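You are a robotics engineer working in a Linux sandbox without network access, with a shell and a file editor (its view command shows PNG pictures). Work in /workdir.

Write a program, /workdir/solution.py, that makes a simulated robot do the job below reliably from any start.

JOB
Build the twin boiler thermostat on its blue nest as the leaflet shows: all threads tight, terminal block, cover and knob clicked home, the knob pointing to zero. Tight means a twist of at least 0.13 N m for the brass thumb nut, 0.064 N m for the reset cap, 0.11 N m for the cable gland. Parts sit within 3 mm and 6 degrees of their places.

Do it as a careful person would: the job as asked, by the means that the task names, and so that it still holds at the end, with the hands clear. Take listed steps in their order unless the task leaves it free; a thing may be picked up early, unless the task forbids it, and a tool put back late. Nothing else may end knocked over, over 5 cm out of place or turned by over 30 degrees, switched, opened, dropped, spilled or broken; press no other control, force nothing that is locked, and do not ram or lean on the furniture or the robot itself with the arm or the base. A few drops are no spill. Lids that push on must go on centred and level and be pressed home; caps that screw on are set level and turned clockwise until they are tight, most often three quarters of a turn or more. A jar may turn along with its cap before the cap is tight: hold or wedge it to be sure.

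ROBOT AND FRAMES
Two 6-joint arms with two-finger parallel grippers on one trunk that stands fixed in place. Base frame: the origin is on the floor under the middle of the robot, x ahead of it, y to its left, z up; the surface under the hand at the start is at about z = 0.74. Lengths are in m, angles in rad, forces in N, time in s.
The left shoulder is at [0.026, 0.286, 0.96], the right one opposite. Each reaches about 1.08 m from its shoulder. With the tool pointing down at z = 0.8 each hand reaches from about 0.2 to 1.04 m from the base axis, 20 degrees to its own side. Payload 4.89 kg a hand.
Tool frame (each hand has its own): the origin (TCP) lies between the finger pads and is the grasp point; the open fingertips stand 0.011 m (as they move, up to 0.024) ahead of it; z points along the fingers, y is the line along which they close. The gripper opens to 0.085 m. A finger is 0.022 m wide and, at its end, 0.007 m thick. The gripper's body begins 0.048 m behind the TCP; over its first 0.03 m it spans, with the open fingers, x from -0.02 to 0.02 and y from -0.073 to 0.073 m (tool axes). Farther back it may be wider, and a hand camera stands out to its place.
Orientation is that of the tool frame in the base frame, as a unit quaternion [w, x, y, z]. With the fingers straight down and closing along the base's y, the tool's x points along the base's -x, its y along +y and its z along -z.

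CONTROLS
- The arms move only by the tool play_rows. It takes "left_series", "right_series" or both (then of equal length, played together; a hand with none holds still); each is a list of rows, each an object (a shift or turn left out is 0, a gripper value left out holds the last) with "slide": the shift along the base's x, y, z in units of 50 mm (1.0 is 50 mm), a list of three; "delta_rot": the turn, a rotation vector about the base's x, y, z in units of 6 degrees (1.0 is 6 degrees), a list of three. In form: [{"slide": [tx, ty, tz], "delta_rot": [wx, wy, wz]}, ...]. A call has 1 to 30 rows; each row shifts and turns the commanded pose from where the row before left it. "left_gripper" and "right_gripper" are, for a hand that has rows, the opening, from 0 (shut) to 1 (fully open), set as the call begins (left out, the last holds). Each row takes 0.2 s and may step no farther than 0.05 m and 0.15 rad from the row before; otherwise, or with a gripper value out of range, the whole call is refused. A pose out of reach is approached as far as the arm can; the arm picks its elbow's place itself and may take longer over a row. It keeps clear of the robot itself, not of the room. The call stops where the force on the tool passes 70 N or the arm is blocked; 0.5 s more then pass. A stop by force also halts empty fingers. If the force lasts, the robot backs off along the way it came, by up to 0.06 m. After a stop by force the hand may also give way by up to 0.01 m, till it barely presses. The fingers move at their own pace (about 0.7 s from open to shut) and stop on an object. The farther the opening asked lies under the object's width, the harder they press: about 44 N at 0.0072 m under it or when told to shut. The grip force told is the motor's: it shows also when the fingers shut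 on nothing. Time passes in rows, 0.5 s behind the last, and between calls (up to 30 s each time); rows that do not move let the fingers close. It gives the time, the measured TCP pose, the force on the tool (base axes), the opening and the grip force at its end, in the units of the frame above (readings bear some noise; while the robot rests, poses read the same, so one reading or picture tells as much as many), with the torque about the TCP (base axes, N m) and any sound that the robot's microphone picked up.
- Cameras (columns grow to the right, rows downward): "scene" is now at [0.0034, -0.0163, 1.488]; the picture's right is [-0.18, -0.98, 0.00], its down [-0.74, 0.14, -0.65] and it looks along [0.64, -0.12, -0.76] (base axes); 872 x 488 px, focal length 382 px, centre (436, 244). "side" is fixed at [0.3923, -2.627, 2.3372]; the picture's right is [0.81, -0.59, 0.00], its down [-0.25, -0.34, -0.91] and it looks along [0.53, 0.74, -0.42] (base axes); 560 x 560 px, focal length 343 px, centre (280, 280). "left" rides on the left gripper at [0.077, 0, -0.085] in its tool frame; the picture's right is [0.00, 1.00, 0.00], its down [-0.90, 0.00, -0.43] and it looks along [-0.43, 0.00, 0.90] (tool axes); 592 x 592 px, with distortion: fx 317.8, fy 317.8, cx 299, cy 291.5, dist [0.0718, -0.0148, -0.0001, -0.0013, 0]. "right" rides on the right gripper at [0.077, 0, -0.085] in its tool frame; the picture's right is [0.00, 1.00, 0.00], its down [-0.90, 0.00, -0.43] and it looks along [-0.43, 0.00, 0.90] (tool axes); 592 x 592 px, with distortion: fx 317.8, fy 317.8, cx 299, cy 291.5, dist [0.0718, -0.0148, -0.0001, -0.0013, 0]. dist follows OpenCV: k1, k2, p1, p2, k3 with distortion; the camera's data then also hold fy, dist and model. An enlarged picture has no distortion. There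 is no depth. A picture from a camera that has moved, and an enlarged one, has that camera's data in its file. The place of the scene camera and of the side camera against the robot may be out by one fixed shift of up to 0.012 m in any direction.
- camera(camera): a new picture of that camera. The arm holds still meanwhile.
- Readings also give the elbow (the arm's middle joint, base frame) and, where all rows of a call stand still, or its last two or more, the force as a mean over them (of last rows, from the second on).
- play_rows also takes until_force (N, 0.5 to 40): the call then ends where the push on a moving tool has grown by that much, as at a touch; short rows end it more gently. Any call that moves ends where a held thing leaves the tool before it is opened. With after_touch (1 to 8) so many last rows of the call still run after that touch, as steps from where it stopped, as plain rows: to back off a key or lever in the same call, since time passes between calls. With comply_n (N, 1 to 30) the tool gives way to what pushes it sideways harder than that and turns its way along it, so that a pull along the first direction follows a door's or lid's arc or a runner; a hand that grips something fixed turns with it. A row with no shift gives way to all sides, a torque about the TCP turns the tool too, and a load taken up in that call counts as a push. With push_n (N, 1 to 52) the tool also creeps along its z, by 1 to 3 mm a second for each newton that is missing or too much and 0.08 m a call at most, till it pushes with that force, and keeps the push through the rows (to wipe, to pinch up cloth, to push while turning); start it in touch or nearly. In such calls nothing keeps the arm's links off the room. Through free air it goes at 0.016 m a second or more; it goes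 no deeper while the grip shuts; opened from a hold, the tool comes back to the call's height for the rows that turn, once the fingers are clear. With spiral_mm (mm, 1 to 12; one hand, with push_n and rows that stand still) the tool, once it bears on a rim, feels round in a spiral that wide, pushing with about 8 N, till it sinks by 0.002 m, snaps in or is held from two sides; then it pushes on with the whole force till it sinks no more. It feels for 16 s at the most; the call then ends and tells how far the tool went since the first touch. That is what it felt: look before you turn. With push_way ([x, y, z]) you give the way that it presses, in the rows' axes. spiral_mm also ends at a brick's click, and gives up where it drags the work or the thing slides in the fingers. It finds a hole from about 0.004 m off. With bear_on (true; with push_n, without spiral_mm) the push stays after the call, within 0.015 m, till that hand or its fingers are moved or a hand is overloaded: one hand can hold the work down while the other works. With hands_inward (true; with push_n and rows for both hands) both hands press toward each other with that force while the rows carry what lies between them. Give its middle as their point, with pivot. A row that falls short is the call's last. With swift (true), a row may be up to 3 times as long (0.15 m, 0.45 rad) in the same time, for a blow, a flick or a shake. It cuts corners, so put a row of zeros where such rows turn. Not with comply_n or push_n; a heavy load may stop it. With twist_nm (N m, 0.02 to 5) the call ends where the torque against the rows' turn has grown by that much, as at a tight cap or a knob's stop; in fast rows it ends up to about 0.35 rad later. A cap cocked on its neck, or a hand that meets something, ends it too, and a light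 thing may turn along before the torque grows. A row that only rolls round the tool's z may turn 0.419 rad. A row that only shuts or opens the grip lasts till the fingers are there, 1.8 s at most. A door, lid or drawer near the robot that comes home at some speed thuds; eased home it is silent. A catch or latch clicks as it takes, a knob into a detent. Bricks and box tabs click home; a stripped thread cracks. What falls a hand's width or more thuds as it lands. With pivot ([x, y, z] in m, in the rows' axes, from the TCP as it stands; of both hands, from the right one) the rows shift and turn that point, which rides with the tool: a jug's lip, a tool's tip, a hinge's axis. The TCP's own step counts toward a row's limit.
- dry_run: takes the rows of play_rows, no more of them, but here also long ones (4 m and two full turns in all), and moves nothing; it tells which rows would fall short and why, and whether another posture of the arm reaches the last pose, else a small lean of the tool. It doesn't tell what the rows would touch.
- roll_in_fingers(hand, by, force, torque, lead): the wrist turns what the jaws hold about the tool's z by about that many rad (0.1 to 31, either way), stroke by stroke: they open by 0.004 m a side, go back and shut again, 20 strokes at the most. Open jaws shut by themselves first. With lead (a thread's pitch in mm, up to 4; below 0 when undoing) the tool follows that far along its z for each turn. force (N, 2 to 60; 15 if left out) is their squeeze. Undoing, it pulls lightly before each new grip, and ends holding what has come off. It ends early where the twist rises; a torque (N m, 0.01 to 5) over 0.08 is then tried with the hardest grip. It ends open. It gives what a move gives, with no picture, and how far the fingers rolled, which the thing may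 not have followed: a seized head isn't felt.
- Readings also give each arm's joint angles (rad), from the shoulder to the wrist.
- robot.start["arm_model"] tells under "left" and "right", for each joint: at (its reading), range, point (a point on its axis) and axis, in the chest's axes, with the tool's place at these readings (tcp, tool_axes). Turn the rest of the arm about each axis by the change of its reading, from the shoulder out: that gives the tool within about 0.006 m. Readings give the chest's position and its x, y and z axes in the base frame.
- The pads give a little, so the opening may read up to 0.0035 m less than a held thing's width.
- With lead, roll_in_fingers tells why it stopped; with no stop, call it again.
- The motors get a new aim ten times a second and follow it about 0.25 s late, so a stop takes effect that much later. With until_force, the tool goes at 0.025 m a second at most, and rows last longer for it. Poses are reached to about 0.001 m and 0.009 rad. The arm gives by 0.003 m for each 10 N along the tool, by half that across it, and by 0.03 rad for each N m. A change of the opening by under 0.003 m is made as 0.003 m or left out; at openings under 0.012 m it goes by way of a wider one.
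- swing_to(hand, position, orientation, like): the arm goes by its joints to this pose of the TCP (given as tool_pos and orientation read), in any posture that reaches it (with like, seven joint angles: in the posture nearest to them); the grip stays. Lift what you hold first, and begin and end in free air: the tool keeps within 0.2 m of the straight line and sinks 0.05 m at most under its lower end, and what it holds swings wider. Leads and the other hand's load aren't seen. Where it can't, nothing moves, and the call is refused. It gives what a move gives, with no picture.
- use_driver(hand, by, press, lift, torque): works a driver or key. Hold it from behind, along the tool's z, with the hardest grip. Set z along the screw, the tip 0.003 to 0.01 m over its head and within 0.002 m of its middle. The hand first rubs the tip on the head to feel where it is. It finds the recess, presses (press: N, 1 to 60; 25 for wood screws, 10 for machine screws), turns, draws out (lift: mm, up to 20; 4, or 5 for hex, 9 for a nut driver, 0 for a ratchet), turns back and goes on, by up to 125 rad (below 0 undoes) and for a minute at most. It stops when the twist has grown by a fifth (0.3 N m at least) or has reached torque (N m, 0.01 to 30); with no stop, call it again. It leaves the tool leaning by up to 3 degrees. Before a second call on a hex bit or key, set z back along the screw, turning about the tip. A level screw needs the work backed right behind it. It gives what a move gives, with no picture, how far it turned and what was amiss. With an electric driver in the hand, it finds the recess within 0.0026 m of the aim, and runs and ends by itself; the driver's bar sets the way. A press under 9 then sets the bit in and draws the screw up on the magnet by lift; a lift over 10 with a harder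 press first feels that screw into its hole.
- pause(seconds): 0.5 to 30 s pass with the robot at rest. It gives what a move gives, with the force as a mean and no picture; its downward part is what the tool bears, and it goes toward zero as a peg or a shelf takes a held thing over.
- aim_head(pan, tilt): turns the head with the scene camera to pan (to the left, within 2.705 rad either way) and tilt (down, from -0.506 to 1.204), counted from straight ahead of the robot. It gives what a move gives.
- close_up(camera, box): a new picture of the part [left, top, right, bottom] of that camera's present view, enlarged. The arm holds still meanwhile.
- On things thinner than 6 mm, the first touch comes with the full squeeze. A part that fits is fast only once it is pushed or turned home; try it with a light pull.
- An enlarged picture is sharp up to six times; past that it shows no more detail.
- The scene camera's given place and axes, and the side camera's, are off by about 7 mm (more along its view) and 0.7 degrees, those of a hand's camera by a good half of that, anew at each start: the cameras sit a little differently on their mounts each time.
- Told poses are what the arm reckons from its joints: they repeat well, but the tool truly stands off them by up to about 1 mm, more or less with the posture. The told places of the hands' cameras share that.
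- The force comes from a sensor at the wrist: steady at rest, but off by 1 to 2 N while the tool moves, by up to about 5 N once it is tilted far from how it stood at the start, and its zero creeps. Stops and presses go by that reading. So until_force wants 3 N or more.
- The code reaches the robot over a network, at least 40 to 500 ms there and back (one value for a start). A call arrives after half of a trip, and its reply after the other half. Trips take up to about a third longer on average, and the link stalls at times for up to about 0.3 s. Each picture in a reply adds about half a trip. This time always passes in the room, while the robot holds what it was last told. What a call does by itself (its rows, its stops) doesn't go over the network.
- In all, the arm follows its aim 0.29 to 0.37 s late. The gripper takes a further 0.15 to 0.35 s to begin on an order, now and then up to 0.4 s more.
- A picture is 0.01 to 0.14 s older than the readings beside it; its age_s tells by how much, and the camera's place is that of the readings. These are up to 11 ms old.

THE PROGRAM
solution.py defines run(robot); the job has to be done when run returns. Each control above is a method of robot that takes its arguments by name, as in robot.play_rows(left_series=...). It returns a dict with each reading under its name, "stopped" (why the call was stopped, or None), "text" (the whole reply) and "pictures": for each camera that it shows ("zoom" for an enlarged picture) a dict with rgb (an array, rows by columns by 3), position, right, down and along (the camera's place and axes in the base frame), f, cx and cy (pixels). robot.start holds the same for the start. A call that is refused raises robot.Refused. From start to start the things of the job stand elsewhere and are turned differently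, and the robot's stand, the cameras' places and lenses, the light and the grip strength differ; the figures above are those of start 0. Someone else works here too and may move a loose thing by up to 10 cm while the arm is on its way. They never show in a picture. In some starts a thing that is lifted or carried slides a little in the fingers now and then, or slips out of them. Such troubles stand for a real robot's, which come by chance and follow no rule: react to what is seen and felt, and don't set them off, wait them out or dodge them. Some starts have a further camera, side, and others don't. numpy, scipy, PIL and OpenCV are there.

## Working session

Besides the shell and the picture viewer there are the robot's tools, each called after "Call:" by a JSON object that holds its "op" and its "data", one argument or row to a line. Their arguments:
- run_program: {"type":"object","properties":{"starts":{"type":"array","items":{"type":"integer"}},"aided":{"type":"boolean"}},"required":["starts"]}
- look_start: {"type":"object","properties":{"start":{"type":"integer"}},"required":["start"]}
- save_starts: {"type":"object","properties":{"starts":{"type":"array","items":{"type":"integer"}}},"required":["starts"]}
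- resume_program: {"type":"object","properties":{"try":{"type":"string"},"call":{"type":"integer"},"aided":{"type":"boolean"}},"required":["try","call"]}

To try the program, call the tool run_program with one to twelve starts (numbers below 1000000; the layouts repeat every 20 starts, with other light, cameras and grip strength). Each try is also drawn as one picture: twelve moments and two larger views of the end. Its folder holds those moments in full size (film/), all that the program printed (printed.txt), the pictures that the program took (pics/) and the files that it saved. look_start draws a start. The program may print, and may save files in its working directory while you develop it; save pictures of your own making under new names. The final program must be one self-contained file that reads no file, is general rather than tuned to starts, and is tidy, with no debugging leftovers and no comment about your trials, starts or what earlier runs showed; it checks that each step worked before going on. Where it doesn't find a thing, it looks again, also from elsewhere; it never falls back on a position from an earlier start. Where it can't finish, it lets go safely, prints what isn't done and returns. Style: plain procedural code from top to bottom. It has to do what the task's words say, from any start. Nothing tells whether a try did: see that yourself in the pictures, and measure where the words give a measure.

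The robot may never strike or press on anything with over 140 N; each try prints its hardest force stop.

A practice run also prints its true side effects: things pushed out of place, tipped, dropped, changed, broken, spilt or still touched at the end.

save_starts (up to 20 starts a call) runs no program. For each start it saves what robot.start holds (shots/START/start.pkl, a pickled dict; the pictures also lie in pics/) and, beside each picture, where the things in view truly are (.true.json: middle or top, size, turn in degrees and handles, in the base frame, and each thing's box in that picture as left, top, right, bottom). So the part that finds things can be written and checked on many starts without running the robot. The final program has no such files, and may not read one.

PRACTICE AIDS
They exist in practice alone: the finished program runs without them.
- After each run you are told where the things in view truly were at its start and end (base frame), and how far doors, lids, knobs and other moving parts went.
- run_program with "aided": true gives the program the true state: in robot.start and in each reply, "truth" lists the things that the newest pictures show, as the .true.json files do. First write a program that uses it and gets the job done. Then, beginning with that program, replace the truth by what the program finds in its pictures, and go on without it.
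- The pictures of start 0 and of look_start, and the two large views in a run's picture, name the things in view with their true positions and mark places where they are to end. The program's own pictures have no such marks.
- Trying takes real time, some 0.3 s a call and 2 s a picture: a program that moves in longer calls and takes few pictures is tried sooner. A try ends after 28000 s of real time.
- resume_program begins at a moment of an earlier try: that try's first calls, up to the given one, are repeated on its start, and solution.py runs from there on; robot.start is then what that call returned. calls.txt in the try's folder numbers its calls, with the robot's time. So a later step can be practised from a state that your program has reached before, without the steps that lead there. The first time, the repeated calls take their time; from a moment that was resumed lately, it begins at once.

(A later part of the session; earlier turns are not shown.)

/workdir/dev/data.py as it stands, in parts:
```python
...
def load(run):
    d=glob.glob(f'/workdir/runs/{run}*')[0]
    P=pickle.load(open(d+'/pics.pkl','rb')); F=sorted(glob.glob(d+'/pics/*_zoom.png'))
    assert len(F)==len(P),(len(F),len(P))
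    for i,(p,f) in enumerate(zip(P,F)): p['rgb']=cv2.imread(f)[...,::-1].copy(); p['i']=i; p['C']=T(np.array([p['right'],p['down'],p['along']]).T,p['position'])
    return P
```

```bash
cd /workdir; cat dev/lib0.py; cat dev/data.py dev/sheet.py; cat solution.py
```

```text
import numpy as np, pickle, time
from scipy.spatial.transform import Rotation as Rot
DOWN=np.array([[-1.,0,0],[0,1,0],[0,0,-1]])
def Rq(q): return Rot.from_quat([q[1],q[2],q[3],q[0]]).as_matrix()
def rv(v): return Rot.from_rotvec(v).as_matrix()
def T(R,p):
    M=np.eye(4); M[:3,:3]=R; M[:3,3]=p; return M
class Bot:
    def __init__(s,robot):
        s.r=robot; s.last=robot.start; s.pics=[]; s.cam={}
        for h in ('left','right'):
            p=robot.start['pictures'].get(h)
            if p is None: p=robot.camera(camera=h)['pictures'][h]
            s.cam[h]=np.linalg.inv(s.pose(h))@T(np.array([p['right'],p['down'],p['along']]).T,p['position'])
    def pose(s,h): return T(Rq(s.last[h+'_orientation']),s.last[h+'_tool_pos'])
    def move(s,h,G,step=0.04,grip=None,**kw):
        P=s.pose(h); d=G[:3,3]-P[:3,3]; w=Rot.from_matrix(G[:3,:3]@P[:3,:3].T).as_rotvec()
        n=int(max(np.linalg.norm(d)/step,np.linalg.norm(w)/0.14))+1
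        rows=[{'slide':(d/n/0.05).tolist(),'delta_rot':(np.degrees(w)/n/6).tolist()}]*n
        for i in range(0,n,30):
            a={h+'_series':rows[i:i+30]}
            if grip is not None: a[h+'_gripper']=grip
            s.last=s.r.play_rows(**a,**kw)
            if s.last['stopped']: print('STOP',s.last['stopped']); break
        return s.last
    def snap(s,h,X=None,size=None,tag='',zoom=1):
        C=s.pose(h)@s.cam[h]
        if X is None: u,v,half=296,296,296
        else:
            q=C[:3,:3].T@(np.array(X)-C[:3,3]); x,y=q[:2]/q[2]; r2=x*x+y*y; k=1+.0718*r2-.0148*r2*r2
            u,v=299+317.8*x*k,291.5+317.8*y*k; half=min(296,max(49.4,317.8*size/2/q[2]))
            u=np.clip(u,half,592-half); v=np.clip(v,half,592-half)
        r=s.r.close_up(camera=h,box=[float(u-half),float(v-half),float(u+half),float(v+half)])
        p=dict(r['pictures']['zoom']); p['tool']=s.pose(h); p['hand']=h; p['tag']=tag; p['q']=s.last[h+'_joint angles']; p['truth']=r.get('truth'); p['gap']=s.last[h+'_finger_gap']
        s.pics.append(p); return p
    def view(s,h,X,dist,az,tilt,up=0.25):
        """camera looks at X from dist; sight line leans tilt from vertical, heading az; target sits 'up' rad above the picture's middle"""
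        R=rv([0,0,az])@rv([0,-tilt,0])@DOWN
        z=R[:,2]; y=R[:,1]
        Rc=np.array([y,np.cross(z,y),z]).T@rv([-up,0,0])
        return T(Rc,np.array(X)-dist*z)@np.linalg.inv(s.cam[h])
    def save(s,name='pics.pkl'):
        pickle.dump([{k:v for k,v in p.items() if k!='rgb'} for p in s.pics],open(name,'wb'))
SIDE={'left':1,'right':-1}
def ik(h,G):
    s=SIDE[h]; z=G[:3,2]; W=G[:3,3]-0.242*z-np.array([0.06,0.42*s,0.96])
    phi=np.arctan2(W[1],W[0])+s*np.arcsin(0.134/np.hypot(W[0],W[1]))
    r=np.array([np.cos(phi),np.sin(phi),0]); a=np.array([-r[1],r[0],0])
    n=np.cross(z,a); n/=np.linalg.norm(n); V=W-0.1*n
    c=((V@r)**2+V[2]**2-.425**2-.392**2)/(2*.425*.392)
    if abs(c)>0.97: return None
    e=np.arccos(c); sh=np.arctan2(V@r,V[2])-np.arctan2(.392*np.sin(e),.425+.392*np.cos(e))
    th=np.arctan2(-n[2],n@r); de=np.arcsin(z@a); psi=np.arctan2(np.cross(-n,G[:3,0])@z,-n@G[:3,0])
    if abs(psi)>3.0 or e>2.8: return None
    return np.array([phi,sh,e,th,de,psi])
def fk(h,q):
    s=SIDE[h]; phi,sh,e,th,de,psi=q; r=np.array([np.cos(phi),np.sin(phi),0]); a=np.array([-r[1],r[0],0]); u=np.array([0,0,1.])
    n=r*np.cos(th)-u*np.sin(th); z=np.cross(a,n)*np.cos(de)+a*np.sin(de)
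    W=np.array([0.06,0.42*s,0.96])-s*0.134*a+r*(.425*np.sin(sh)+.392*np.sin(sh+e))+u*(.425*np.cos(sh)+.392*np.cos(sh+e))+0.1*n
    x=-n*np.cos(psi)+np.cross(z,-n)*np.sin(psi)
    return T(np.array([x,np.cross(z,x),z]).T,W+0.242*z)
def follow(s,h,path,grip=None,**kw):
    P=s.pose(h); rows=[]
    for G in path:
        rows.append({'slide':((G[:3,3]-P[:3,3])/0.05).tolist(),'delta_rot':(np.degrees(Rot.from_matrix(G[:3,:3]@P[:3,:3].T).as_rotvec())/6).tolist()}); P=G
    for i in range(0,len(rows),30):
        a={h+'_series':rows[i:i+30]}
        if grip is not None: a[h+'_gripper']=grip
        s.last=s.r.play_rows(**a,**kw)
        if s.last['stopped']: print('STOP',s.last['stopped']); break
    return s.last
def go(s,h,G,zmin=0.86,grip=None,settle=1):
    q0,q1=ik(h,s.pose(h)),ik(h,G)
    if q1 is None: return False
    P0=s.pose(h)
    for n in range(1,90):
        path=[]
        for t in np.arange(1,n+1)/n:
            M=fk(h,q0+(q1-q0)*t); M[2,3]=P0[2,3]*(1-t)+G[2,3]*t+0.04*np.sin(np.pi*t); path.append(M)
        if all(np.linalg.norm(a[:3,3]-b[:3,3])<0.048 and Rot.from_matrix(a[:3,:3]@b[:3,:3].T).magnitude()<0.145 for a,b in zip([P0]+path,path)): break
    follow(s,h,path+[G]*settle,grip); return True
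Bot.go=go; Bot.follow=follow
import pickle,glob,cv2,numpy as np,sys
sys.path.insert(0,'/workdir/dev')
from lib0 import *
from sheet import sheet
def load(run):
    d=glob.glob(f'/workdir/runs/{run}*')[0]
    P=pickle.load(open(d+'/pics.pkl','rb')); F=sorted(glob.glob(d+'/pics/*_zoom.png'))
    assert len(F)==len(P),(len(F),len(P))
    for i,(p,f) in enumerate(zip(P,F)): p['rgb']=cv2.imread(f)[...,::-1].copy(); p['i']=i; p['C']=T(np.array([p['right'],p['down'],p['along']]).T,p['position'])
    return P
import sys,cv2,numpy as np,glob
def sheet(ims,out,cols,size=None,labels=None):
    if size: ims=[cv2.resize(i,(size,int(size*i.shape[0]/i.shape[1])),interpolation=cv2.INTER_AREA if size<i.shape[1] else cv2.INTER_CUBIC) for i in ims]
    H=max(i.shape[0] for i in ims); W=max(i.shape[1] for i in ims)
    rows=(len(ims)+cols-1)//cols; S=np.zeros((rows*H,cols*W,3),'u1')
    for k,i in enumerate(ims):
        y,x=k//cols*H,k%cols*W; S[y:y+i.shape[0],x:x+i.shape[1]]=i
        if labels is not None: cv2.putText(S,str(labels[k]),(x+3,y+15),0,0.5,(0,255,255),1,cv2.LINE_AA)
    cv2.imwrite(out,S,[cv2.IMWRITE_JPEG_QUALITY,92])
if __name__=='__main__':
    run,cols,size=sys.argv[1],int(sys.argv[2]),int(sys.argv[3])
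    ids=[]
    for a in sys.argv[4:]:
        if '-' in a: x,y=a.split('-'); ids+=range(int(x),int(y)+1)
        else: ids.append(int(a))
    d=glob.glob(f'/workdir/runs/{run}*')[0]
    F=sorted(glob.glob(f'{d}/pics/*_zoom.png')); sheet([cv2.imread(F[i]) for i in ids],'/workdir/view/s.jpg',cols,size,ids)
import sys,os; sys.path.insert(0,'/workdir/dev')
from lib0 import *
def run(robot):
    b=Bot(robot); t0=time.time()
    def grip(h,g):
        b.last=robot.play_rows(**{h+'_series':[{}],h+'_gripper':g/0.085}); return b.last
    def aim(h,X,eye,down):
        z=np.array(X)-eye; z/=np.linalg.norm(z); y=np.cross(down,z); y/=np.linalg.norm(y)
        return T(np.array([y,np.cross(z,y),z]).T@rv([-.3,0,0]),eye)@np.linalg.inv(b.cam[h])
    b.go('left',T(DOWN,[0.6,0.1,1.0]))
    G=aim('right',[0.6,0.1,1.08],np.array([0.42,-0.27,1.12]),np.array([0,0,1.])); print(ik('right',G)); b.go('right',G)
    for yaw in (np.arctan2(.37,.18),np.arctan2(.37,.18)-np.pi/2):
        print(b.go('left',T(rv([0,0,yaw])@DOWN,[0.6,0.1,1.0])))
        for g in (0.085,0.04,0.0):
            r=grip('left',g); print(g,r['left_finger_gap'],r['left_gripper_force'],r['t'])
            p=b.snap('right',[0.6,0.1,1.07],0.26); p['other']=b.pose('left'); p['ogap']=r['left_finger_gap']
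            if yaw>0: b.snap('left')
        p=b.snap('right',[0.6,0.1,1.15],0.5); p['other']=b.pose('left'); p['ogap']=0
    b.save()
    b.go('right',T(DOWN,[0.45,-0.62,1.1]))
    b.go('left',T(DOWN,[0.62,0.42,0.85]))
    for g in (0.085,0.06,0.04,0.02,0.0):
        grip('left',g); b.move('left',T(DOWN,[0.62,0.42,0.772])); ta=b.last['t']
        r=b.move('left',T(DOWN,[0.62,0.42,0.745]),step=0.002,until_force=4)
        r2=robot.pause(seconds=0.5)
        print(g,r['left_finger_gap'],r['left_tool_pos'],r['left_ft_force'],r2['left_tool_pos'],r2['left_ft_force'],r['t']-ta)
        b.move('left',T(DOWN,[0.62,0.42,0.78]))
    print(r['text']); print({k:v for k,v in r.items() if k!='text'}.keys())
    r=robot.camera(camera='left'); print(r.keys(),r['text'][:100])
```

```bash
cd /workdir; cat dev/m3.py dev/m5.py dev/pfit.py; python3 -c "
import pickle
d=pickle.load(open('keep/fit2.pkl','rb'))
import numpy as np
np.set_printoptions(precision=4,suppress=True)
for k,v in d.items(): print(k,v)
" | head -120
```

```text
from pfit import *
from m1 import nest,rack,P
S=pickle.load(open('/workdir/keep/S.pkl','rb'))
def pose(c,yaw,pitch,roll,mid): 
    R=Rotation.from_euler('ZYX',[yaw,pitch,roll],degrees=True).as_matrix(); return frame(R,np.array(c)-R@np.array(mid)*MM)
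def chassis(p):
    t=p('t',4); L=[box(-88,88,-29,29,0,t,'steel'),bore(p('x1',-78),p('y1',17.5),p('hr',3),0,t),bore(p('x2',51),p('y2',-18.5),p('hr',3),0,t)]
    for c in (p('c1',-37),p('c2',12)):
        L+=[rod(c,0,p('br',10),t,p('bz',7),'steel'),bore(c,0,p('fr',6.3),p('bz',7)-.2,p('bz',7))]
        for s in(-1,1):
            x=c+s*p('dx',16.5); y=p('dy',18.5)
            L+=[rod(x,-y,p('sr',3.2),t,p('sz',19),'steel'),rod(x,y,p('sr',3.2),t,p('sz',19),'steel'),lathe(x,y,[(p('pr',2),p('sz',19)),(p('pr',2),p('pz',31)),(.9,p('pt',34))],'steel')]
    for x in (p('p1',-73.5),p('p2',49)):
        L+=[rod(x,0,p('qr',4),t,p('qz',52),'steel'),lathe(x,0,[(p('tr',2.5),p('qz',52)),(p('tr',2.5),p('tz',63)),(1.2,66)],'brass')]
    L+=[box(x-.8,x+.8,-15,15,t,p('rz',5.5),'steel') for x in (p('r1',63.5),p('r2',82.5))]+[box(p('r3',67),p('r4',79),s*p('ry',22)-.8,s*p('ry',22)+.8,t,p('rz',5.5),'steel') for s in (-1,1)]
    return L
def bridge(p):
    t=p('t',2.4); w=p('w',15.5)
    return [box(-70,70,-w,w,0,t,'steel')]+[bore(s*p('hx',61.5),0,p('hr',3),0,t) for s in(-1,1)]+[box(-p('fx',42),p('fx',42),a,b,t,p('fz',8),'steel') for a,b in((-w,-p('fi',13.7)),(p('fi',13.7),w))]+[
     rod(p('x1',-26),0,p('nr',6.2),t,p('nz',6.5),'brass',6),lathe(p('x1',-26),0,[(p('sr',3),p('nz',6.5)),(p('sr',3),p('sz',34)),(1.8,37)],'brass'),
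     rod(p('x2',24.5),0,p('nr',6.2),t,p('nz',6.5),'steel',6),lathe(p('x2',24.5),0,[(p('rr',3),p('nz',6.5)),(p('rr',3),p('rz',28)),(1.8,p('rt',31))],'red')]
def cover(p):
    t=p('t',69)
    return [box(-88,88,-29,29,0,t,'grey'),rod(p('x1',-38.5),0,p('r1',15),t,p('z1',72),'grey'),bore(p('x1',-38.5),0,p('h1',4.5),t,p('z1',72)),
      rod(p('x2',12),0,p('r2',6.3),t,77,'grey'),bore(p('x2',12),0,p('h2',4.2),t,77),rod(p('x3',65),0,p('r3',11),t,p('z3',71),'grey'),bore(p('x3',65),0,p('h3',6.5),t,p('z3',71))]
def deck(p):
    t=p('t',10); L=[box(-22,22,-24,24,0,t,'cream'),bore(0,0,p('cr',3),0,t)]
    for s in(-1,1):
        x=s*p('px',16.5); c=s*p('kx',12)
        L+=[bore(s*p('hx',16.5),p('hy',18.5),p('hr',2.5),0,t),rod(x,0,p('br',3.8),t,p('bz',19),'cream'),box(c-p('kw',3.5),c+p('kw',3.5),p('k0',-22),p('k1',-11),t,t+.8,'brass'),rod(c,(p('k0',-22)+p('k1',-11))/2,2.5,t+.8,p('kz',12.5),'dark')]
    return L+[lathe(-p('px',16.5),0,[(p('pr',2),p('bz',19)),(p('pr',2),p('z1',24)),(.9,p('z2',27))],'steel'),lathe(p('px',16.5),0,[(p('pr',2),p('bz',19)),(p('pr',2),p('z3',28)),(.9,31)],'green')]
def blade(p):
    w,t,i,h=p('w',8.5),p('t',1.6),p('i',7.2),p('h',9)
    return [box(-22,22,-w,w,0,t,'copper'),box(-22,22,-w,-i,t,h,'copper'),box(-22,22,i,w,t,h,'copper'),rod(0,0,p('rr',3),t,p('rz',2.8),'steel')]+[bore(s*p('hx',16.5),0,p('hr',2.8),0,t) for s in(-1,1)]
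def pin(p): return [lathe(0,0,[(1.2,0),(p('r',2.4),p('z0',2)),(p('r',2.4),p('z',12.5))],'red'),rod(0,0,p('R',6),p('z',12.5),p('h',21),'red')]
def terminal(p): return [box(-p('w',7.5),p('w',7.5),-20,20,0,p('h',14),'blue',1)]+[rod(0,k*p('d',5),p('r',3.3),p('h',14),p('h',14)+.6,'dark') for k in(-3,-1,1,3)]
def sensor(p): return [lathe(0,0,[(1.3,0),(p('br',3.5),p('b0',3)),(p('br',3.5),p('b1',35)),(p('cr',1.5),p('b2',38)),(p('cr',1.5),p('n0',56))],'copper'),lathe(0,0,[(p('nq',2.5),p('n0',56)),(p('nr',4),p('n1',59)),(p('nr',4),p('d0',65))],'brass'),rod(0,0,18,p('d0',65),p('d1',73),'steel'),rod(0,0,p('tr',3.3),p('d1',73),76,'steel')]
def gland(p): return [lathe(0,0,[(p('t0',4.5),0),(p('tr',5.7),1.5),(p('tr',5.7),p('h0',7))],'white'),rod(0,0,p('hr',13),p('h0',7),p('h1',13),'white',6),rod(0,0,p('nr',9),p('h1',13),p('d0',15),'white'),lathe(0,0,[(p('dr',11.3),p('d0',15)),(p('dr',11.3),p('d1',25)),(p('er',7.5),p('d2',31))],'white'),bore(0,0,p('br',3.5),p('d1',25),p('d2',31))]
def knob(p): return [rod(0,0,p('r',14),0,p('h',20),'dark'),box(p('x0',2),p('x1',15),-p('w',1.2),p('w',1.2),p('h',20)-.2,p('h2',20.6),'white'),box(13.5,p('x1',15),-p('w',1.2),p('w',1.2),p('z0',1),p('h',20)-.2,'white')]
def cap(p): return [rod(0,0,p('r',10.3),0,p('h',16),'red')]
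def nut(p): return [rod(0,0,p('r',10),p('z0',1),p('h',11),'brass'),bore(0,0,p('b',3),p('z0',1),p('h',11))]
def bezel(p): return [rod(0,0,22,0,p('h',8),'steel'),bore(0,0,p('b',15.7),0,p('h',8))]
def spring(p): return [rod(0,0,p('r',5),0,p('h',14),'green'),bore(0,0,p('b',3.4),0,p('h',14))]
F=[.001]*3+[.003,.003,.03]; G=[.004]*3+[.1]*3
tags={}
for q in P: tags.setdefault(q['hand'][0]+q['tag'],[]).append(q['i'])
def sens(c,az):
    R=aligning(UP,[np.cos(az)*np.sin(np.radians(77)),np.sin(az)*np.sin(np.radians(77)),np.cos(np.radians(77))]); return frame(R,np.array(c)-R@[0,0,.038])
def gl(az,tilt,spin):
    R=aligning(UP,[np.cos(az)*np.sin(tilt),np.sin(az)*np.sin(tilt),np.cos(tilt)])@turn([0,0,spin]); return frame(R,np.array([.636,-.372,.756])-R@[0,0,.016])
I=[dict(name='nest',fn=nest,step=2,pose=frame(turn([0,0,-np.pi/2]),(.671,-.1005,.74)),spread=[.003,.003,.0002,.001,.001,.01],ids=tags['rnest']+tags['lnest']),
 dict(name='rack',fn=rack,step=2,pose=frame(turn([0,0,-np.pi/2]),(.748,.151,.74)),spread=[.005,.005,.0002,.001,.001,.01],ids=tags['lrack']),
 dict(name='chassis',fn=chassis,step=1.5,pose=S['chassis'],spread=G,ids=tags['lchassis']),
 dict(name='bridge',fn=bridge,step=1.5,pose=S['bridge'],spread=G,ids=tags['rbridge']),
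 dict(name='cover',fn=cover,step=2,pose=pose([.754,-.277,.769],-161,0,90,[0,0,38.5]),spread=[.0005]*3+[.005]*3,ids=tags['rcover']),
 dict(name='deck',fn=deck,step=1,pose=pose([.513,.284,.74],158,0,0,[0,0,0]),ids=tags['ldeck']),
 dict(name='blade',fn=blade,step=1,pose=pose([.749,.347,.74],-154,0,0,[0,0,0]),ids=tags['lblade']),
 dict(name='pin',fn=pin,step=.7,pose=pose([.642,.251,.74],0,0,0,[0,0,0]),ids=tags['lpin']),
 dict(name='terminal',fn=terminal,step=1,pose=pose([.786,-.403,.74],20,0,0,[0,0,0]),ids=tags['rterminal']),
 dict(name='sensor',fn=sensor,step=1,pose=sens([.8,-.14,.751],np.radians(-157)),spread=G,ids=tags['rsensor']),
 dict(name='gland',fn=gland,step=1,pose=gl(-1.7,2.1,0),spread=[.004]*3+[.3]*3,ids=tags['rgland']),
 dict(name='knob',fn=knob,step=1,pose=pose([.602,-.501,.74],103,0,0,[0,0,0]),ids=tags['rknob']),
 dict(name='cap',fn=cap,step=1,pose=pose([.547,-.197,.74],0,0,0,[0,0,0]),spread=[.003,.003,.0002,.002,.002,.03],ids=tags['rcap']),
 dict(name='nut',fn=nut,step=1,pose=pose([.545,-.027,.74],0,0,0,[0,0,0]),ids=tags['rnut']),
 dict(name='bezel',fn=bezel,step=1,pose=pose([.693,-.434,.74],0,0,0,[0,0,0]),ids=tags['rbezel']),
 dict(name='spring',fn=spring,step=.7,pose=pose([.578,-.326,.74],0,0,0,[0,0,0]),ids=tags['rspring'])]
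for it in I: it.setdefault('spread',[.0004,.0004,.0002,.002,.002,.03]); it['par']=Par()
if __name__=='__main__':
    VV={i:V(P[i]) for it in I for i in it['ids']}
    g=I[10]; vs=[VV[i] for i in g['ids']]; m=shape(1,*gland(Par()))
    g['pose'],s=max((fit_pose(m,gl(a,t,s),vs,5*MM,[.005]*3+[.3]*3) for a in(-1.8,-1.55) for t in (1.9,2.15) for s in (0,.35,.7)),key=lambda r:r[1]); print(s)
    g=I[9]; g['pose'],s=fit_pose(shape(1,*sensor(Par())),g['pose'],[VV[i] for i in g['ids']],6*MM,[.005]*3+[.1]*3); print(s)
    pfit(I,list(VV.values()),(5,3,1.5,.8,.6),cal=('left','right'),psd=1.0)
    savecal(); pickle.dump({it['name']:(it['pose'],it['par'].v) for it in I},open('/workdir/keep/fit1.pkl','wb'))
    print(np.std([v.dx for v in VV.values()],0)*1000)
    ims=[];lab=[]
    for it in I[1:]:
        for i in it['ids'][1:3] if it['name'] in('chassis','bridge','cover','gland','deck') else it['ids'][1:2]: ims.append(overlay(VV[i],[(it['model'],it['pose'])],True,320)); lab.append(i)
    sheet(ims,'/workdir/view/s.jpg',5,None,lab)
from m3 import *
F=pickle.load(open('/workdir/keep/fit1.pkl','rb'))
N=frame(turn([0,0,-np.pi/2]),(.6707,-.1008,.74))
fix={'chassis':dict(p1=-72,pr=2,qz=54,rz=5.2,r1=62.5,r2=81.5,fr=5.8),'bridge':dict(fi=13.8,w=15.5),'blade':dict(w=8.5,t=1.5,i=7.1,h=8.5),'sensor':dict(br=3,b0=4,b1=39.5,b2=42,cr=1.2,n0=58.6,nq=2.4,n1=61,nr=3.9),'rack':dict(a=70,b=20,t=72,u=61,c=62,hx=35,hr=5)}
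for it in I:
    it['pose'],it['par'].v=F[it['name']]; it['par'].v.update(fix.get(it['name'],{}))
    if it['name']=='rack': it['pose']=N@at(-236,78,0)
def rest(p,a): return [box(-p('a',a),p('a',a),-p('w',6.5),p('w',6.5),0,p('t',3),'cream')]+[box(x0,x1,-p('b',18),p('b',18),0,p('h',10),'cream',.8) for x0,x1 in((-p('c',a+9),-p('a',a)),(p('a',a),p('c',a+9)))]
def pholder(p): return [box(-p('a',18),p('a',18),-p('b',50),p('b',50),0,p('t',3),'cream')]+[f for s in(-1,1) for f in(rod(0,s*p('y',25.5),p('r',9),p('t',3),p('h',26),'cream'),bore(0,s*p('y',25.5),p('q',3.3),10,p('h',26)))]
def gholder(p): return [box(-p('a',13),p('a',13),-p('b',26),p('b',26),0,p('t',3),'cream'),rod(0,0,p('r',11),p('t',3),p('h',11),'cream'),bore(0,0,p('q',6.4),3,p('h',11))]
def sholder(p): return [box(-p('a',50),p('a',50),-p('b',14),p('b',14),0,p('t',3),'cream')]+[lathe(s*p('x',25),0,[(p('r',2),p('t',3)),(p('r',2),p('h',6)),(1,p('h2',8))],'steel') for s in(-1,1)]
sp=[.005,.005,.0002,.001,.001,.01]
I+=[dict(name='brest',fn=lambda p:rest(p,35),step=1,pose=N@at(9,-125,0),ids=tags['rbrest'],spread=sp),dict(name='pholder',fn=pholder,step=1,pose=N@at(-386,-52,0),ids=tags['lpholder'],spread=sp),
 dict(name='gholder',fn=gholder,step=1,pose=N@at(325,-125,0),ids=tags['rgholder'],spread=sp),dict(name='sholder',fn=sholder,step=1,pose=N@at(214,-30,0),ids=tags['rsholder'],spread=sp)]
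VV={i:V(P[i]) for it in I for i in it['ids']}
for it in I[-4:]: pfit([it],[VV[i] for i in it['ids']],(3,1.5),verbose=False)
pfit(I,list(VV.values()),(1.2,.8,.6,.6),cal=('left','right'),psd=.7)
savecal(); pickle.dump({it['name']:(it['pose'],it['par'].v) for it in I},open('/workdir/keep/fit2.pkl','wb'))
for it in I[1:2]+I[-4:]: print(it['name'],(inverse(I[0]['pose'])@it['pose'])[:3,3]*1000)
"""dev: fit model parameters (and hand-eye) to multi-view pictures"""
import sys; sys.path.insert(0,'/workdir/dev')
import ortho as O
from data import load, sheet
import pickle
for f in ('10_geometry','30_edges'): exec(open(f'/workdir/src/{f}.py').read())
np.set_printoptions(precision=2,suppress=True,linewidth=170)
MOUNT_ERROR={h:twist(x) for h,x in O.CAL.items()}
def V(p):
    v=make_view(p,p['hand']); v.p=p; return v
def overlay(view,items,crop=None,size=None,others=()):
    k=2; im=cv2.resize(view.rgb[...,::-1],None,fx=k,fy=k,interpolation=cv2.INTER_CUBIC); U=[]
    for model,pose in items:
        local=inverse(eye_pose(view))@pose
        ch=facing_edges(model,inverse(local)[:3,3]); ch=ch[unblocked(view,model,pose,model.points[ch],[o for o in items if o[1] is not pose]+list(others))]
        U.append((pixels(view,apply(local,model.points[ch]))+.5)*k-.5)
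    U=np.concatenate(U)
    lo=np.zeros(2,int); hi=np.array(im.shape[1::-1])
    if crop and len(U):
        c=(U.min(0)+U.max(0))/2; r=min((U.max(0)-U.min(0)).max()/2*1.1+8,hi.min()/2); lo=np.clip(c-r,0,hi-2*r).astype(int); hi=lo+int(2*r)
    im=im[lo[1]:hi[1],lo[0]:hi[0]]; s=(size or 592)/im.shape[1]; im=cv2.resize(im,None,fx=s,fy=s,interpolation=cv2.INTER_AREA if s<1 else cv2.INTER_CUBIC)
    for u in (U-lo+.5)*s-.5: cv2.circle(im,tuple((u*16).round().astype(int).tolist()),12,(255,0,255),-1,cv2.LINE_AA,4)
    return im
class Par:
    def __init__(s): s.v={}
    def __call__(s,n,d): return s.v.setdefault(n,float(d))
def edges_of(parts): return np.concatenate([stack_edges(q) for q in parts])
def pfit(items,views,reaches=(4,2,1,.6),cal=(),vs=(0.3e-3,0.3e-3,0.3e-3,1e-3,1e-3,1e-3),psd=2.0,verbose=True,others=()):
    """items: list of dict(fn,step,pose,spread,par). returns with item['pose'], item['model'] updated"""
    n=0; sp=[]
    for it in items:
        it.setdefault('par',Par()); it['fn'](it['par']); it['names']=list(it['par'].v); it['v0']=np.array(list(it['par'].v.values())); it['o']=n; n+=6+len(it['names'])
        sp+=list(it.get('spread',[.01]*3+[.1]*3))+[psd*1e-3]*len(it['names']); it['pose0']=it['pose']
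    co={}
    for h in cal: co[h]=n; n+=6; sp+=[.005]*3+[.01]*3
    for v in views: v.o=n; n+=6; sp+=list(vs); v.cam0=getattr(v,'cam0',v.camera); v.camera=('v',id(v))
    M0={h:MOUNT_ERROR[h].copy() for h in('left','right')}
    sp=np.array(sp); x=np.zeros(n)
    def mount(v,x): return M0[v.cam0]@(twist(x[co[v.cam0]:co[v.cam0]+6]) if v.cam0 in co else np.eye(4))@twist(x[v.o:v.o+6])
    def setp(it,x): it['par'].v=dict(zip(it['names'],it['v0']+1000*x[it['o']+6:it['o']+6+len(it['names'])])); return it['fn'](it['par'])
    def pose(it,x): return it['pose0']@twist(x[it['o']:it['o']+6])
    def update():
        for v in views: MOUNT_ERROR[v.camera]=mount(v,x)
        for it in items: it['model']=shape(it['step'],*setp(it,x)); it['pose']=pose(it,x)
    for reach in reaches:
        update(); Ms=[]
        for it in items:
            md=it['model']; dP=[]
            for k in range(len(it['names'])):
                y=x.copy(); y[it['o']+6+k]+=1e-5; e=edges_of(setp(it,y)); dP.append(e[md.index,0]*(1-md.share)+e[md.index,1]*md.share)
            setp(it,x)
            for v in views:
                if 'ids' in it and v.p['i'] not in it['ids']: continue
                m=match_edges(v,md,it['pose'],reach*MM,[(o['model'],o['pose']) for o in items if o is not it]+list(others))
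                if not m: continue
                loc=lambda y:inverse(v.told@mount(v,y))@pose(it,y)
                L=loc(x); base=across_edges(m,L); J=np.zeros((len(base),n))
                for k in list(range(it['o'],it['o']+6))+list(range(v.o,v.o+6))+(list(range(co[v.cam0],co[v.cam0]+6)) if v.cam0 in co else []):
                    y=x.copy(); y[k]+=1e-5; J[:,k]=across_edges(m,loc(y))-base
                for k,q in enumerate(dP): J[:,it['o']+6+k]=np.sum(pixels(v,apply(L,q[m.chosen]))*m.normals,1)-base
                cols=np.flatnonzero(np.abs(J).sum(0)>0); m.cols=cols; Ms.append((m,base,J[:,cols]/1e-5/m.scale,it,v)); v.cache.clear()
        ch=np.zeros(n)
        for share in (1,.8,.65,.5,.5,.5):
            w=reach*MM/2.2*share; A=np.diag(1/sp**2); b=-(x+ch)/sp**2
            for m,base,J,it,v in Ms:
                pull,tr,_=assign(m,base+J@ch[m.cols]*m.scale,w); tr=tr*.25/max(w,1/m.scale,1e-4)**2; A[np.ix_(m.cols,m.cols)]+=J.T@(J*tr[:,None]); b[m.cols]+=J.T@(pull*tr)
            ch+=np.linalg.solve(A,b)
        x+=ch
    update(); sd=np.sqrt(np.diag(np.linalg.inv(A)))
    for it in items:
        sc=[(m.weights@assign(m,base+J@ch[m.cols]*m.scale,.3*MM)[2])/m.weights.sum() for m,base,J,i,v in Ms if i is it]
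        if verbose: print(it.get('name'),'pos',it['pose'][:3,3]*1000,'ypr',Rotation.from_matrix(it['pose'][:3,:3]).as_euler('ZYX',degrees=True),'score %.2f'%np.mean(sc)); print('   ',' '.join(f"{k}={val:.2f}"+('?' if sd[it['o']+6+i]>3e-4 else '') for i,(k,val) in enumerate(it['par'].v.items())))
    for h in cal:
        MOUNT_ERROR[h]=M0[h]@twist(x[co[h]:co[h]+6]); print(h,np.r_[MOUNT_ERROR[h][:3,3],rotvec(MOUNT_ERROR[h][:3,:3])]*1000,'sd',sd[co[h]:co[h]+6]*1000)
    for v in views: v.dx=x[v.o:v.o+6]; v.p['Ct']=eye_pose(v)
    return items
def show(items,views,cols=4,size=400,crop=True,out='/workdir/view/s.jpg'):
    sheet([overlay(v,[(i['model'],i['pose']) for i in items],crop,size) for v in views],out,cols,None,[v.p['i'] for v in views])
def savecal(): pickle.dump({h:np.r_[MOUNT_ERROR[h][:3,3],rotvec(MOUNT_ERROR[h][:3,:3])] for h in('left','right')},open('/workdir/keep/cal_model.pkl','wb'))
nest (array([[-0.0002,  1.    ,  0.0014,  0.6703],
       [-1.    , -0.0002, -0.0004, -0.1009],
       [-0.0004, -0.0014,  1.    ,  0.7405],
       [ 0.    ,  0.    ,  0.    ,  1.    ]]), {'bx': np.float64(108.61687547464699), 'by': np.float64(39.60290233139704), 'bz': np.float64(6.750752413691721), 'ty': np.float64(25.887059355641455), 'tz': np.float64(70.8100862090056), 'a': np.float64(-85.75682960877711), 'b': np.float64(-62.451794167586314), 'c': np.float64(38.201390087508926), 'd': np.float64(81.76543786642979), 'x1': np.float64(-76.30006847967624), 'y1': np.float64(16.993557439840853), 'pr': np.float64(2.4542060921922118), 'pz': np.float64(76.06272745319868), 'pt': np.float64(79.76183831733748), 'x2': np.float64(49.77150382337762), 'y2': np.float64(-18.011413045640555), 'sx': np.float64(100.25377107894158), 'sy': np.float64(28.120651856038666), 'sr': np.float64(5.407080827136449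)})
rack (array([[ 0.0001,  1.    , -0.0005,  0.7492],
       [-1.    ,  0.0001, -0.0001,  0.1348],
       [-0.0001,  0.0005,  1.    ,  0.7401],
       [ 0.    ,  0.    ,  0.    ,  1.    ]]), {'a': np.float64(69.85004012228752), 'b': np.float64(20.032814184970988), 't': np.float64(71.56991219208327), 'u': np.float64(59.95250900314409), 'c': np.float64(62.022703360471), 'hx': np.float64(34.96101685216369), 'hr': np.float64(4.835049644434018)})
chassis (array([[ 0.993 ,  0.1178, -0.0012,  0.5578],
       [-0.1164,  0.9787, -0.169 ,  0.178 ],
       [-0.0187,  0.1679,  0.9856,  0.7482],
       [ 0.    ,  0.    ,  0.    ,  1.    ]]), {'t': np.float64(3.8088126279910925), 'x1': np.float64(-75.65894326938756), 'y1': np.float64(16.959670981534536), 'hr': np.float64(2.675415804661951), 'x2': np.float64(49.97359338776063), 'y2': np.float64(-17.911247007603297), 'c1': np.float64(-35.81050737254297), 'c2': np.float64(12.082883212873805), 'br': np.float64(9.33769738834892), 'bz': np.float64(7.024019286977971), 'fr': np.float64(6.184862405467758), 'dx': np.float64(15.954412812100026), 'dy': np.float64(17.962289322308557), 'sr': np.float64(3.1292932579367476), 'sz': np.float64(19.480087015138242), 'pr': np.float64(1.9149251073752593), 'pz': np.float64(31.5023594297643), 'pt': np.float64(33.82041201439311), 'p1': np.float64(-71.66586829724362), 'p2': np.float64(47.97688960174627), 'qr': np.float64(3.8507483607716044), 'qz': np.float64(54.216181317155545), 'tr': np.float64(2.4853400232165717), 'tz': np.float64(64.78636454934765), 'r1': np.float64(61.87608990679839), 'r2': np.float64(80.8764258977676), 'rz': np.float64(4.266405583222203), 'r3': np.float64(66.71672889229112), 'r4': np.float64(78.16623036618311), 'ry': np.float64(21.19441101001437)})
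bridge (array([[ 0.0257, -0.9997, -0.0029,  0.4963],
       [ 0.9959,  0.0259, -0.0869, -0.0181],
       [ 0.087 , -0.0006,  0.9962,  0.7459],
       [ 0.    ,  0.    ,  0.    ,  1.    ]]), {'t': np.float64(2.192431416798988), 'w': np.float64(15.60095370376053), 'hx': np.float64(60.02715508968322), 'hr': np.float64(2.9379109883875913), 'fi': np.float64(13.586078681454328), 'fx': np.float64(39.95291130485853), 'fz': np.float64(8.269657558755235), 'x1': np.float64(-24.026412239774256), 'nr': np.float64(5.83272831127574), 'nz': np.float64(7.853340664649339), 'sr': np.float64(2.8775432376445016), 'sz': np.float64(34.900632016120475), 'x2': np.float64(24.041823481930727), 'rr': np.float64(2.854374064920881), 'rz': np.float64(27.917761649287137), 'rt': np.float64(29.78799197276651)})
cover (array([[-0.9448,  0.0005, -0.3277,  0.768 ],
       [-0.3277, -0.0049,  0.9448, -0.314 ],
       [-0.0011,  1.    ,  0.0048,  0.7679],
       [ 0.    ,  0.    ,  0.    ,  1.    ]]), {'t': np.float64(71.22806505482046), 'x1': np.float64(-36.05648115006377), 'r1': np.float64(14.976382234270854), 'z1': np.float64(73.61550361749275), 'h1': np.float64(4.291501022483645), 'x2': np.float64(12.10765864666344), 'r2': np.float64(6.366878748502079), 'h2': np.float64(3.9559099968786193), 'x3': np.float64(65.12112338582517), 'r3': np.float64(9.726172849584122), 'z3': np.float64(71.08189906498725), 'h3': np.float64(5.857416729626959)})
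deck (array([[-0.9292, -0.3695, -0.0008,  0.512 ],
       [ 0.3695, -0.9292,  0.0001,  0.2837],
       [-0.0008, -0.0002,  1.    ,  0.74  ],
       [ 0.    ,  0.    ,  0.    ,  1.    ]]), {'t': np.float64(9.910323786501154), 'cr': np.float64(2.90528957670704), 'px': np.float64(15.981589676072764), 'kx': np.float64(10.964980255750302), 'hx': np.float64(15.957330986891105), 'hy': np.float64(17.956337359969023), 'hr': np.float64(2.3161218462788122), 'br': np.float64(3.513725293019563), 'bz': np.float64(18.157499417499903), 'kw': np.float64(3.003491572323473), 'k0': np.float64(-21.9219867236453), 'k1': np.float64(-10.899090183034662), 'kz': np.float64(11.351080957677901), 'pr': np.float64(1.9329565759301341), 'z1': np.float64(24.216108634152498), 'z2': np.float64(26.046664840825283), 'z3': np.float64(29.023071385764837)})
blade (array([[-0.9   ,  0.4359, -0.0003,  0.748 ],
       [-0.4359, -0.9   , -0.0005,  0.347 ],
       [-0.0005, -0.0003,  1.    ,  0.7405],
       [ 0.    ,  0.    ,  0.    ,  1.    ]]), {'w': np.float64(8.522622787518888), 't': np.float64(0.07491119303815541), 'i': np.float64(7.065356645706636), 'h': np.float64(7.240790597739764), 'rr': np.float64(2.5784883834618624), 'rz': np.float64(2.1525166172060053), 'hx': np.float64(16.079004446895407), 'hr': np.float64(2.7270484016997614)})
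pin (array([[ 1.    ,  0.0079, -0.0005,  0.6412],
       [-0.0079,  1.    , -0.0002,  0.2506],
       [ 0.0005,  0.0003,  1.    ,  0.7399],
       [ 0.    ,  0.    ,  0.    ,  1.    ]]), {'r': np.float64(2.4526571872756833), 'z0': np.float64(1.902206673872048), 'z': np.float64(13.092134704249965), 'R': np.float64(5.7987320154072), 'h': np.float64(20.794171134481488)})
terminal (array([[ 0.9388, -0.3444,  0.0001,  0.7867],
       [ 0.3444,  0.9388,  0.0012, -0.4037],
       [-0.0006, -0.0011,  1.    ,  0.7397],
       [ 0.    ,  0.    ,  0.    ,  1.    ]]), {'w': np.float64(8.02602331334781), 'h': np.float64(15.81168185558252), 'd': np.float64(4.994269663625174), 'r': np.float64(3.316331184982272)})
sensor (array([[ 0.3229, -0.2002, -0.925 ,  0.8363],
       [-0.397 ,  0.8586, -0.3244, -0.1281],
       [ 0.8591,  0.472 ,  0.1978,  0.7432],
       [ 0.    ,  0.    ,  0.    ,  1.    ]]), {'br': np.float64(2.450328685898986), 'b0': np.float64(3.948191343453757), 'b1': np.float64(39.03373282070883), 'cr': np.float64(0.8878888577466639), 'b2': np.float64(41.762976338353624), 'n0': np.float64(58.75210969544945), 'nq': np.float64(2.4451956663087353), 'nr': np.float64(3.7741142941989785), 'n1': np.float64(60.826197250409656), 'd0': np.float64(66.5732124866334), 'd1': np.float64(73.71249305431415), 'tr': np.float64(3.736491576760241)})
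gland (array([[ 0.9417, -0.3157, -0.1161,  0.6364],
       [-0.2441, -0.4041, -0.8815, -0.3581],
       [ 0.2314,  0.8585, -0.4576,  0.7604],
       [ 0.    ,  0.    ,  0.    ,  1.    ]]), {'t0': np.float64(4.403228086117446), 'tr': np.float64(5.406805592422963), 'h0': np.float64(5.9922329132997305), 'hr': np.float64(12.63079933067532), 'h1': np.float64(11.065312718787826), 'nr': np.float64(8.919917679081975), 'd0': np.float64(13.952840071405467), 'dr': np.float64(11.40581272841686), 'd1': np.float64(24.273948943342944), 'er': np.float64(8.536065138137213), 'd2': np.float64(29.09456609648378), 'br': np.float64(4.397387639189773)})
knob (array([[-0.2314, -0.9729,  0.0005,  0.603 ],
       [ 0.9729, -0.2314, -0.0003, -0.5017],
       [ 0.0004,  0.0004,  1.    ,  0.7397],
       [ 0.    ,  0.    ,  0.    ,  1.    ]]), {'r': np.float64(14.14518409532354), 'h': np.float64(20.863641516577086), 'x0': np.float64(1.873837584743133), 'x1': np.float64(15.070862501374032), 'w': np.float64(1.3411277255372134), 'h2': np.float64(21.39466104084811), 'z0': np.float64(0.9977554347790967)})
cap (array([[ 1.    , -0.0004, -0.0003,  0.5427],
       [ 0.0004,  1.    ,  0.0006, -0.1979],
       [ 0.0003, -0.0006,  1.    ,  0.74  ],
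       [ 0.    ,  0.    ,  0.    ,  1.    ]]), {'r': np.float64(10.35924897699446), 'h': np.float64(15.269353333333415)})
nut (array([[ 0.9946, -0.1034, -0.0013,  0.546 ],
       [ 0.1034,  0.9946,  0.0004, -0.0275],
       [ 0.0013, -0.0005,  1.    ,  0.74  ],
       [ 0.    ,  0.    ,  0.    ,  1.    ]]), {'r': np.float64(9.825011962396292), 'z0': np.float64(1.8457715252152307), 'h': np.float64(9.946450559685855), 'b': np.float64(2.7672286626870757)})
bezel (array([[ 1.    ,  0.0033, -0.0034,  0.6941],
       [-0.0033,  1.    ,  0.0021, -0.435 ],
       [ 0.0034, -0.0021,  1.    ,  0.7399],
       [ 0.    ,  0.    ,  0.    ,  1.    ]]), {'h': np.float64(7.099139824715692), 'b': np.float64(15.463469675206577)})
spring (array([[ 1.    , -0.001 , -0.0007,  0.5792],
       [ 0.001 ,  1.    ,  0.0023, -0.3268],
       [ 0.0007, -0.0023,  1.    ,  0.7401],
       [ 0.    ,  0.    ,  0.    ,  1.    ]]), {'r': np.float64(4.766612589207442), 'h': np.float64(12.90203128382547), 'b': np.float64(3.6555143892802766)})
brest (array([[-0.0002,  1.    , -0.0005,  0.5458],
       [-1.    , -0.0002,  0.001 , -0.1106],
       [ 0.001 ,  0.0005,  1.    ,  0.7399],
       [ 0.    ,  0.    ,  0.    ,  1.    ]]), {'a': np.float64(35.95831820093634), 'w': np.float64(7.121147610742777), 't': np.float64(2.0550285687914935), 'c': np.float64(44.1029126746777), 'b': np.float64(18.077225454873826), 'h': np.float64(9.700293213057977)})
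pholder (array([[ 0.    ,  1.    , -0.0007,  0.6192],
       [-1.    ,  0.    ,  0.    ,  0.2846],
       [ 0.    ,  0.0007,  1.    ,  0.7405],
       [ 0.    ,  0.    ,  0.    ,  1.    ]]), {'a': np.float64(18.120686571343345), 'b': np.float64(50.09024919345472), 't': np.float64(2.0934006039490898), 'y': np.float64(24.97701092669272), 'r': np.float64(8.966907095888208), 'h': np.float64(24.446892629936286), 'q': np.float64(3.0367364725321577)})
gholder (array([[-0.0001,  1.    , -0.0011,  0.5459],
       [-1.    , -0.0001,  0.0007, -0.4258],
       [ 0.0007,  0.0011,  1.    ,  0.7402],
       [ 0.    ,  0.    ,  0.    ,  1.    ]]), {'a': np.float64(13.139422184984877), 'b': np.float64(26.20393151615019), 't': np.float64(1.044538479488616), 'r': np.float64(11.03154598479568), 'h': np.float64(9.676235077330674), 'q': np.float64(6.338680836649019)})
sholder (array([[-0.    ,  1.    , -0.002 ,  0.6409],
       [-1.    , -0.    ,  0.0007, -0.3159],
       [ 0.0007,  0.002 ,  1.    ,  0.7401],
       [ 0.    ,  0.    ,  0.    ,  1.    ]]), {'a': np.float64(50.211419088558664), 'b': np.float64(14.182407971930502), 't': np.float64(2.142228960062535), 'x': np.float64(25.079760479439887), 'r': np.float64(1.9565442462229263), 'h': np.float64(6.396079583668152), 'h2': np.float64(8.128751364483941)})
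```

View /workdir/start0/pics/000_scene.png

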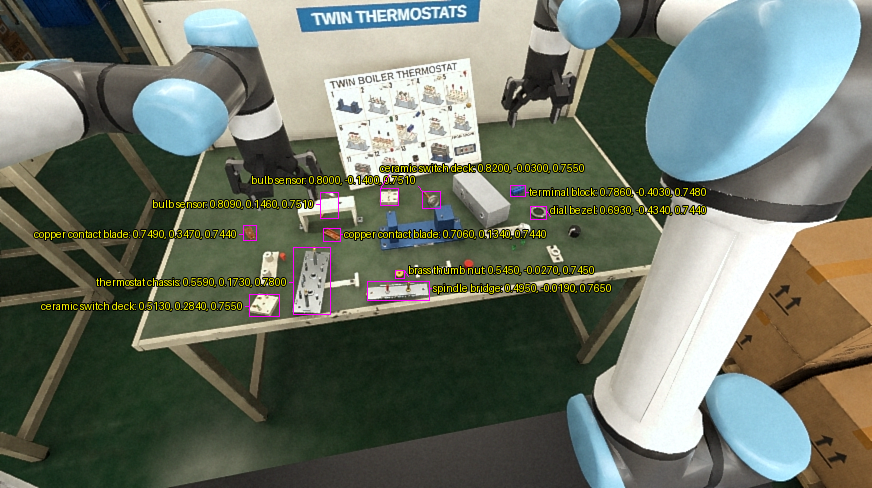

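```bash
cd /workdir; ls view shots/0 shots/0/pics keep/004_start0 | head -60; cat shots/0/pics/*scene*.true.json | head -c 3000
```

```text
keep/004_start0:
calls.txt
film
film.png
pics
pics.pkl
printed.txt
solution.py

shots/0:
pics
start.pkl

shots/0/pics:
000_left.json
000_left.png
000_left.true.json
000_right.json
000_right.png
000_right.true.json
000_scene.json
000_scene.png
000_scene.true.json
000_side.json
000_side.png
000_side.true.json

view:
s.jpg
s2.jpg
top0.jpg
top1.jpg
top2.jpg
top3.jpg
{"time_s": 0.0, "things": [{"name": "thermostat chassis", "centre": [0.559, 0.173, 0.78], "size": [0.176, 0.058, 0.066], "yaw": -7.0, "tilt": 10, "foot_top_z": [0.741, 0.82], "box": [293, 247, 330, 314]}, {"name": "bulb sensor", "centre": [0.8, -0.14, 0.751], "size": [0.036, 0.036, 0.076], "yaw": -67.0, "tilt": 77, "foot_top_z": [0.721, 0.781], "box": [422, 191, 440, 208]}, {"name": "ceramic switch deck", "centre": [0.513, 0.284, 0.755], "size": [0.044, 0.048, 0.031], "yaw": 158.0, "tilt": 0, "foot_top_z": [0.74, 0.771], "box": [249, 294, 279, 316]}, {"name": "push pin", "centre": [0.642, 0.251, 0.75], "size": [0.012, 0.012, 0.021], "yaw": -19.0, "tilt": 0, "foot_top_z": [0.74, 0.761]}, {"name": "copper contact blade", "centre": [0.706, 0.134, 0.744], "size": [0.044, 0.017, 0.009], "yaw": -132.0, "tilt": 0, "foot_top_z": [0.74, 0.749], "box": [323, 228, 340, 241]}, {"name": "return spring", "centre": [0.593, -0.355, 0.747], "size": [0.01, 0.01, 0.014], "yaw": 161.0, "tilt": 0, "foot_top_z": [0.74, 0.754]}, {"name": "bulb sensor", "centre": [0.809, 0.146, 0.751], "size": [0.036, 0.036, 0.076], "yaw": 60.0, "tilt": 77, "foot_top_z": [0.721, 0.781], "box": [320, 192, 338, 218]}, {"name": "ceramic switch deck", "centre": [0.82, -0.03, 0.755], "size": [0.044, 0.048, 0.031], "yaw":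 -9.0, "tilt": 0, "foot_top_z": [0.74, 0.771], "box": [380, 188, 398, 205]}, {"name": "push pin", "centre": [0.809, 0.221, 0.75], "size": [0.012, 0.012, 0.021], "yaw": 91.0, "tilt": 0, "foot_top_z": [0.74, 0.761]}, {"name": "copper contact blade", "centre": [0.749, 0.347, 0.744], "size": [0.044, 0.017, 0.009], "yaw": -154.0, "tilt": 0, "foot_top_z": [0.74, 0.749], "box": [243, 225, 256, 240]}, {"name": "return spring", "centre": [0.578, -0.326, 0.747], "size": [0.01, 0.01, 0.014], "yaw": -27.0, "tilt": 0, "foot_top_z": [0.74, 0.754]}, {"name": "spindle bridge", "centre": [0.495, -0.019, 0.765], "size": [0.14, 0.031, 0.037], "yaw": 89.0, "tilt": 5, "foot_top_z": [0.74, 0.789], "box": [367, 281, 429, 300]}, {"name": "dial bezel", "centre": [0.693, -0.434, 0.744], "size": [0.044, 0.044, 0.008], "yaw": -135.0, "tilt": 0, "foot_top_z": [0.74, 0.748], "box": [530, 206, 546, 219]}, {"name": "terminal block", "centre": [0.786, -0.403, 0.748], "size": [0.016, 0.04, 0.016], "yaw": 20.0, "tilt": 0, "foot_top_z": [0.74, 0.756], "box": [510, 185, 525, 196]}, {"name": "brass thumb nut", "centre": [0.498, 0.045, 0.746], "size": [0.02, 0.02, 0.011], "yaw": -123.0, "tilt": 1, "foot_top_z": [0.74, 0.751]}, {"name": "brass thumb nut", "centre": [0.545, -0.027, 0.745], "size": [0.02, 0.02, 0.011], "yaw": 171.0, "tilt": 0, "foot_top_z": [0.74, 0.751], "box": [395, 270, 404, 278]}]}
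```

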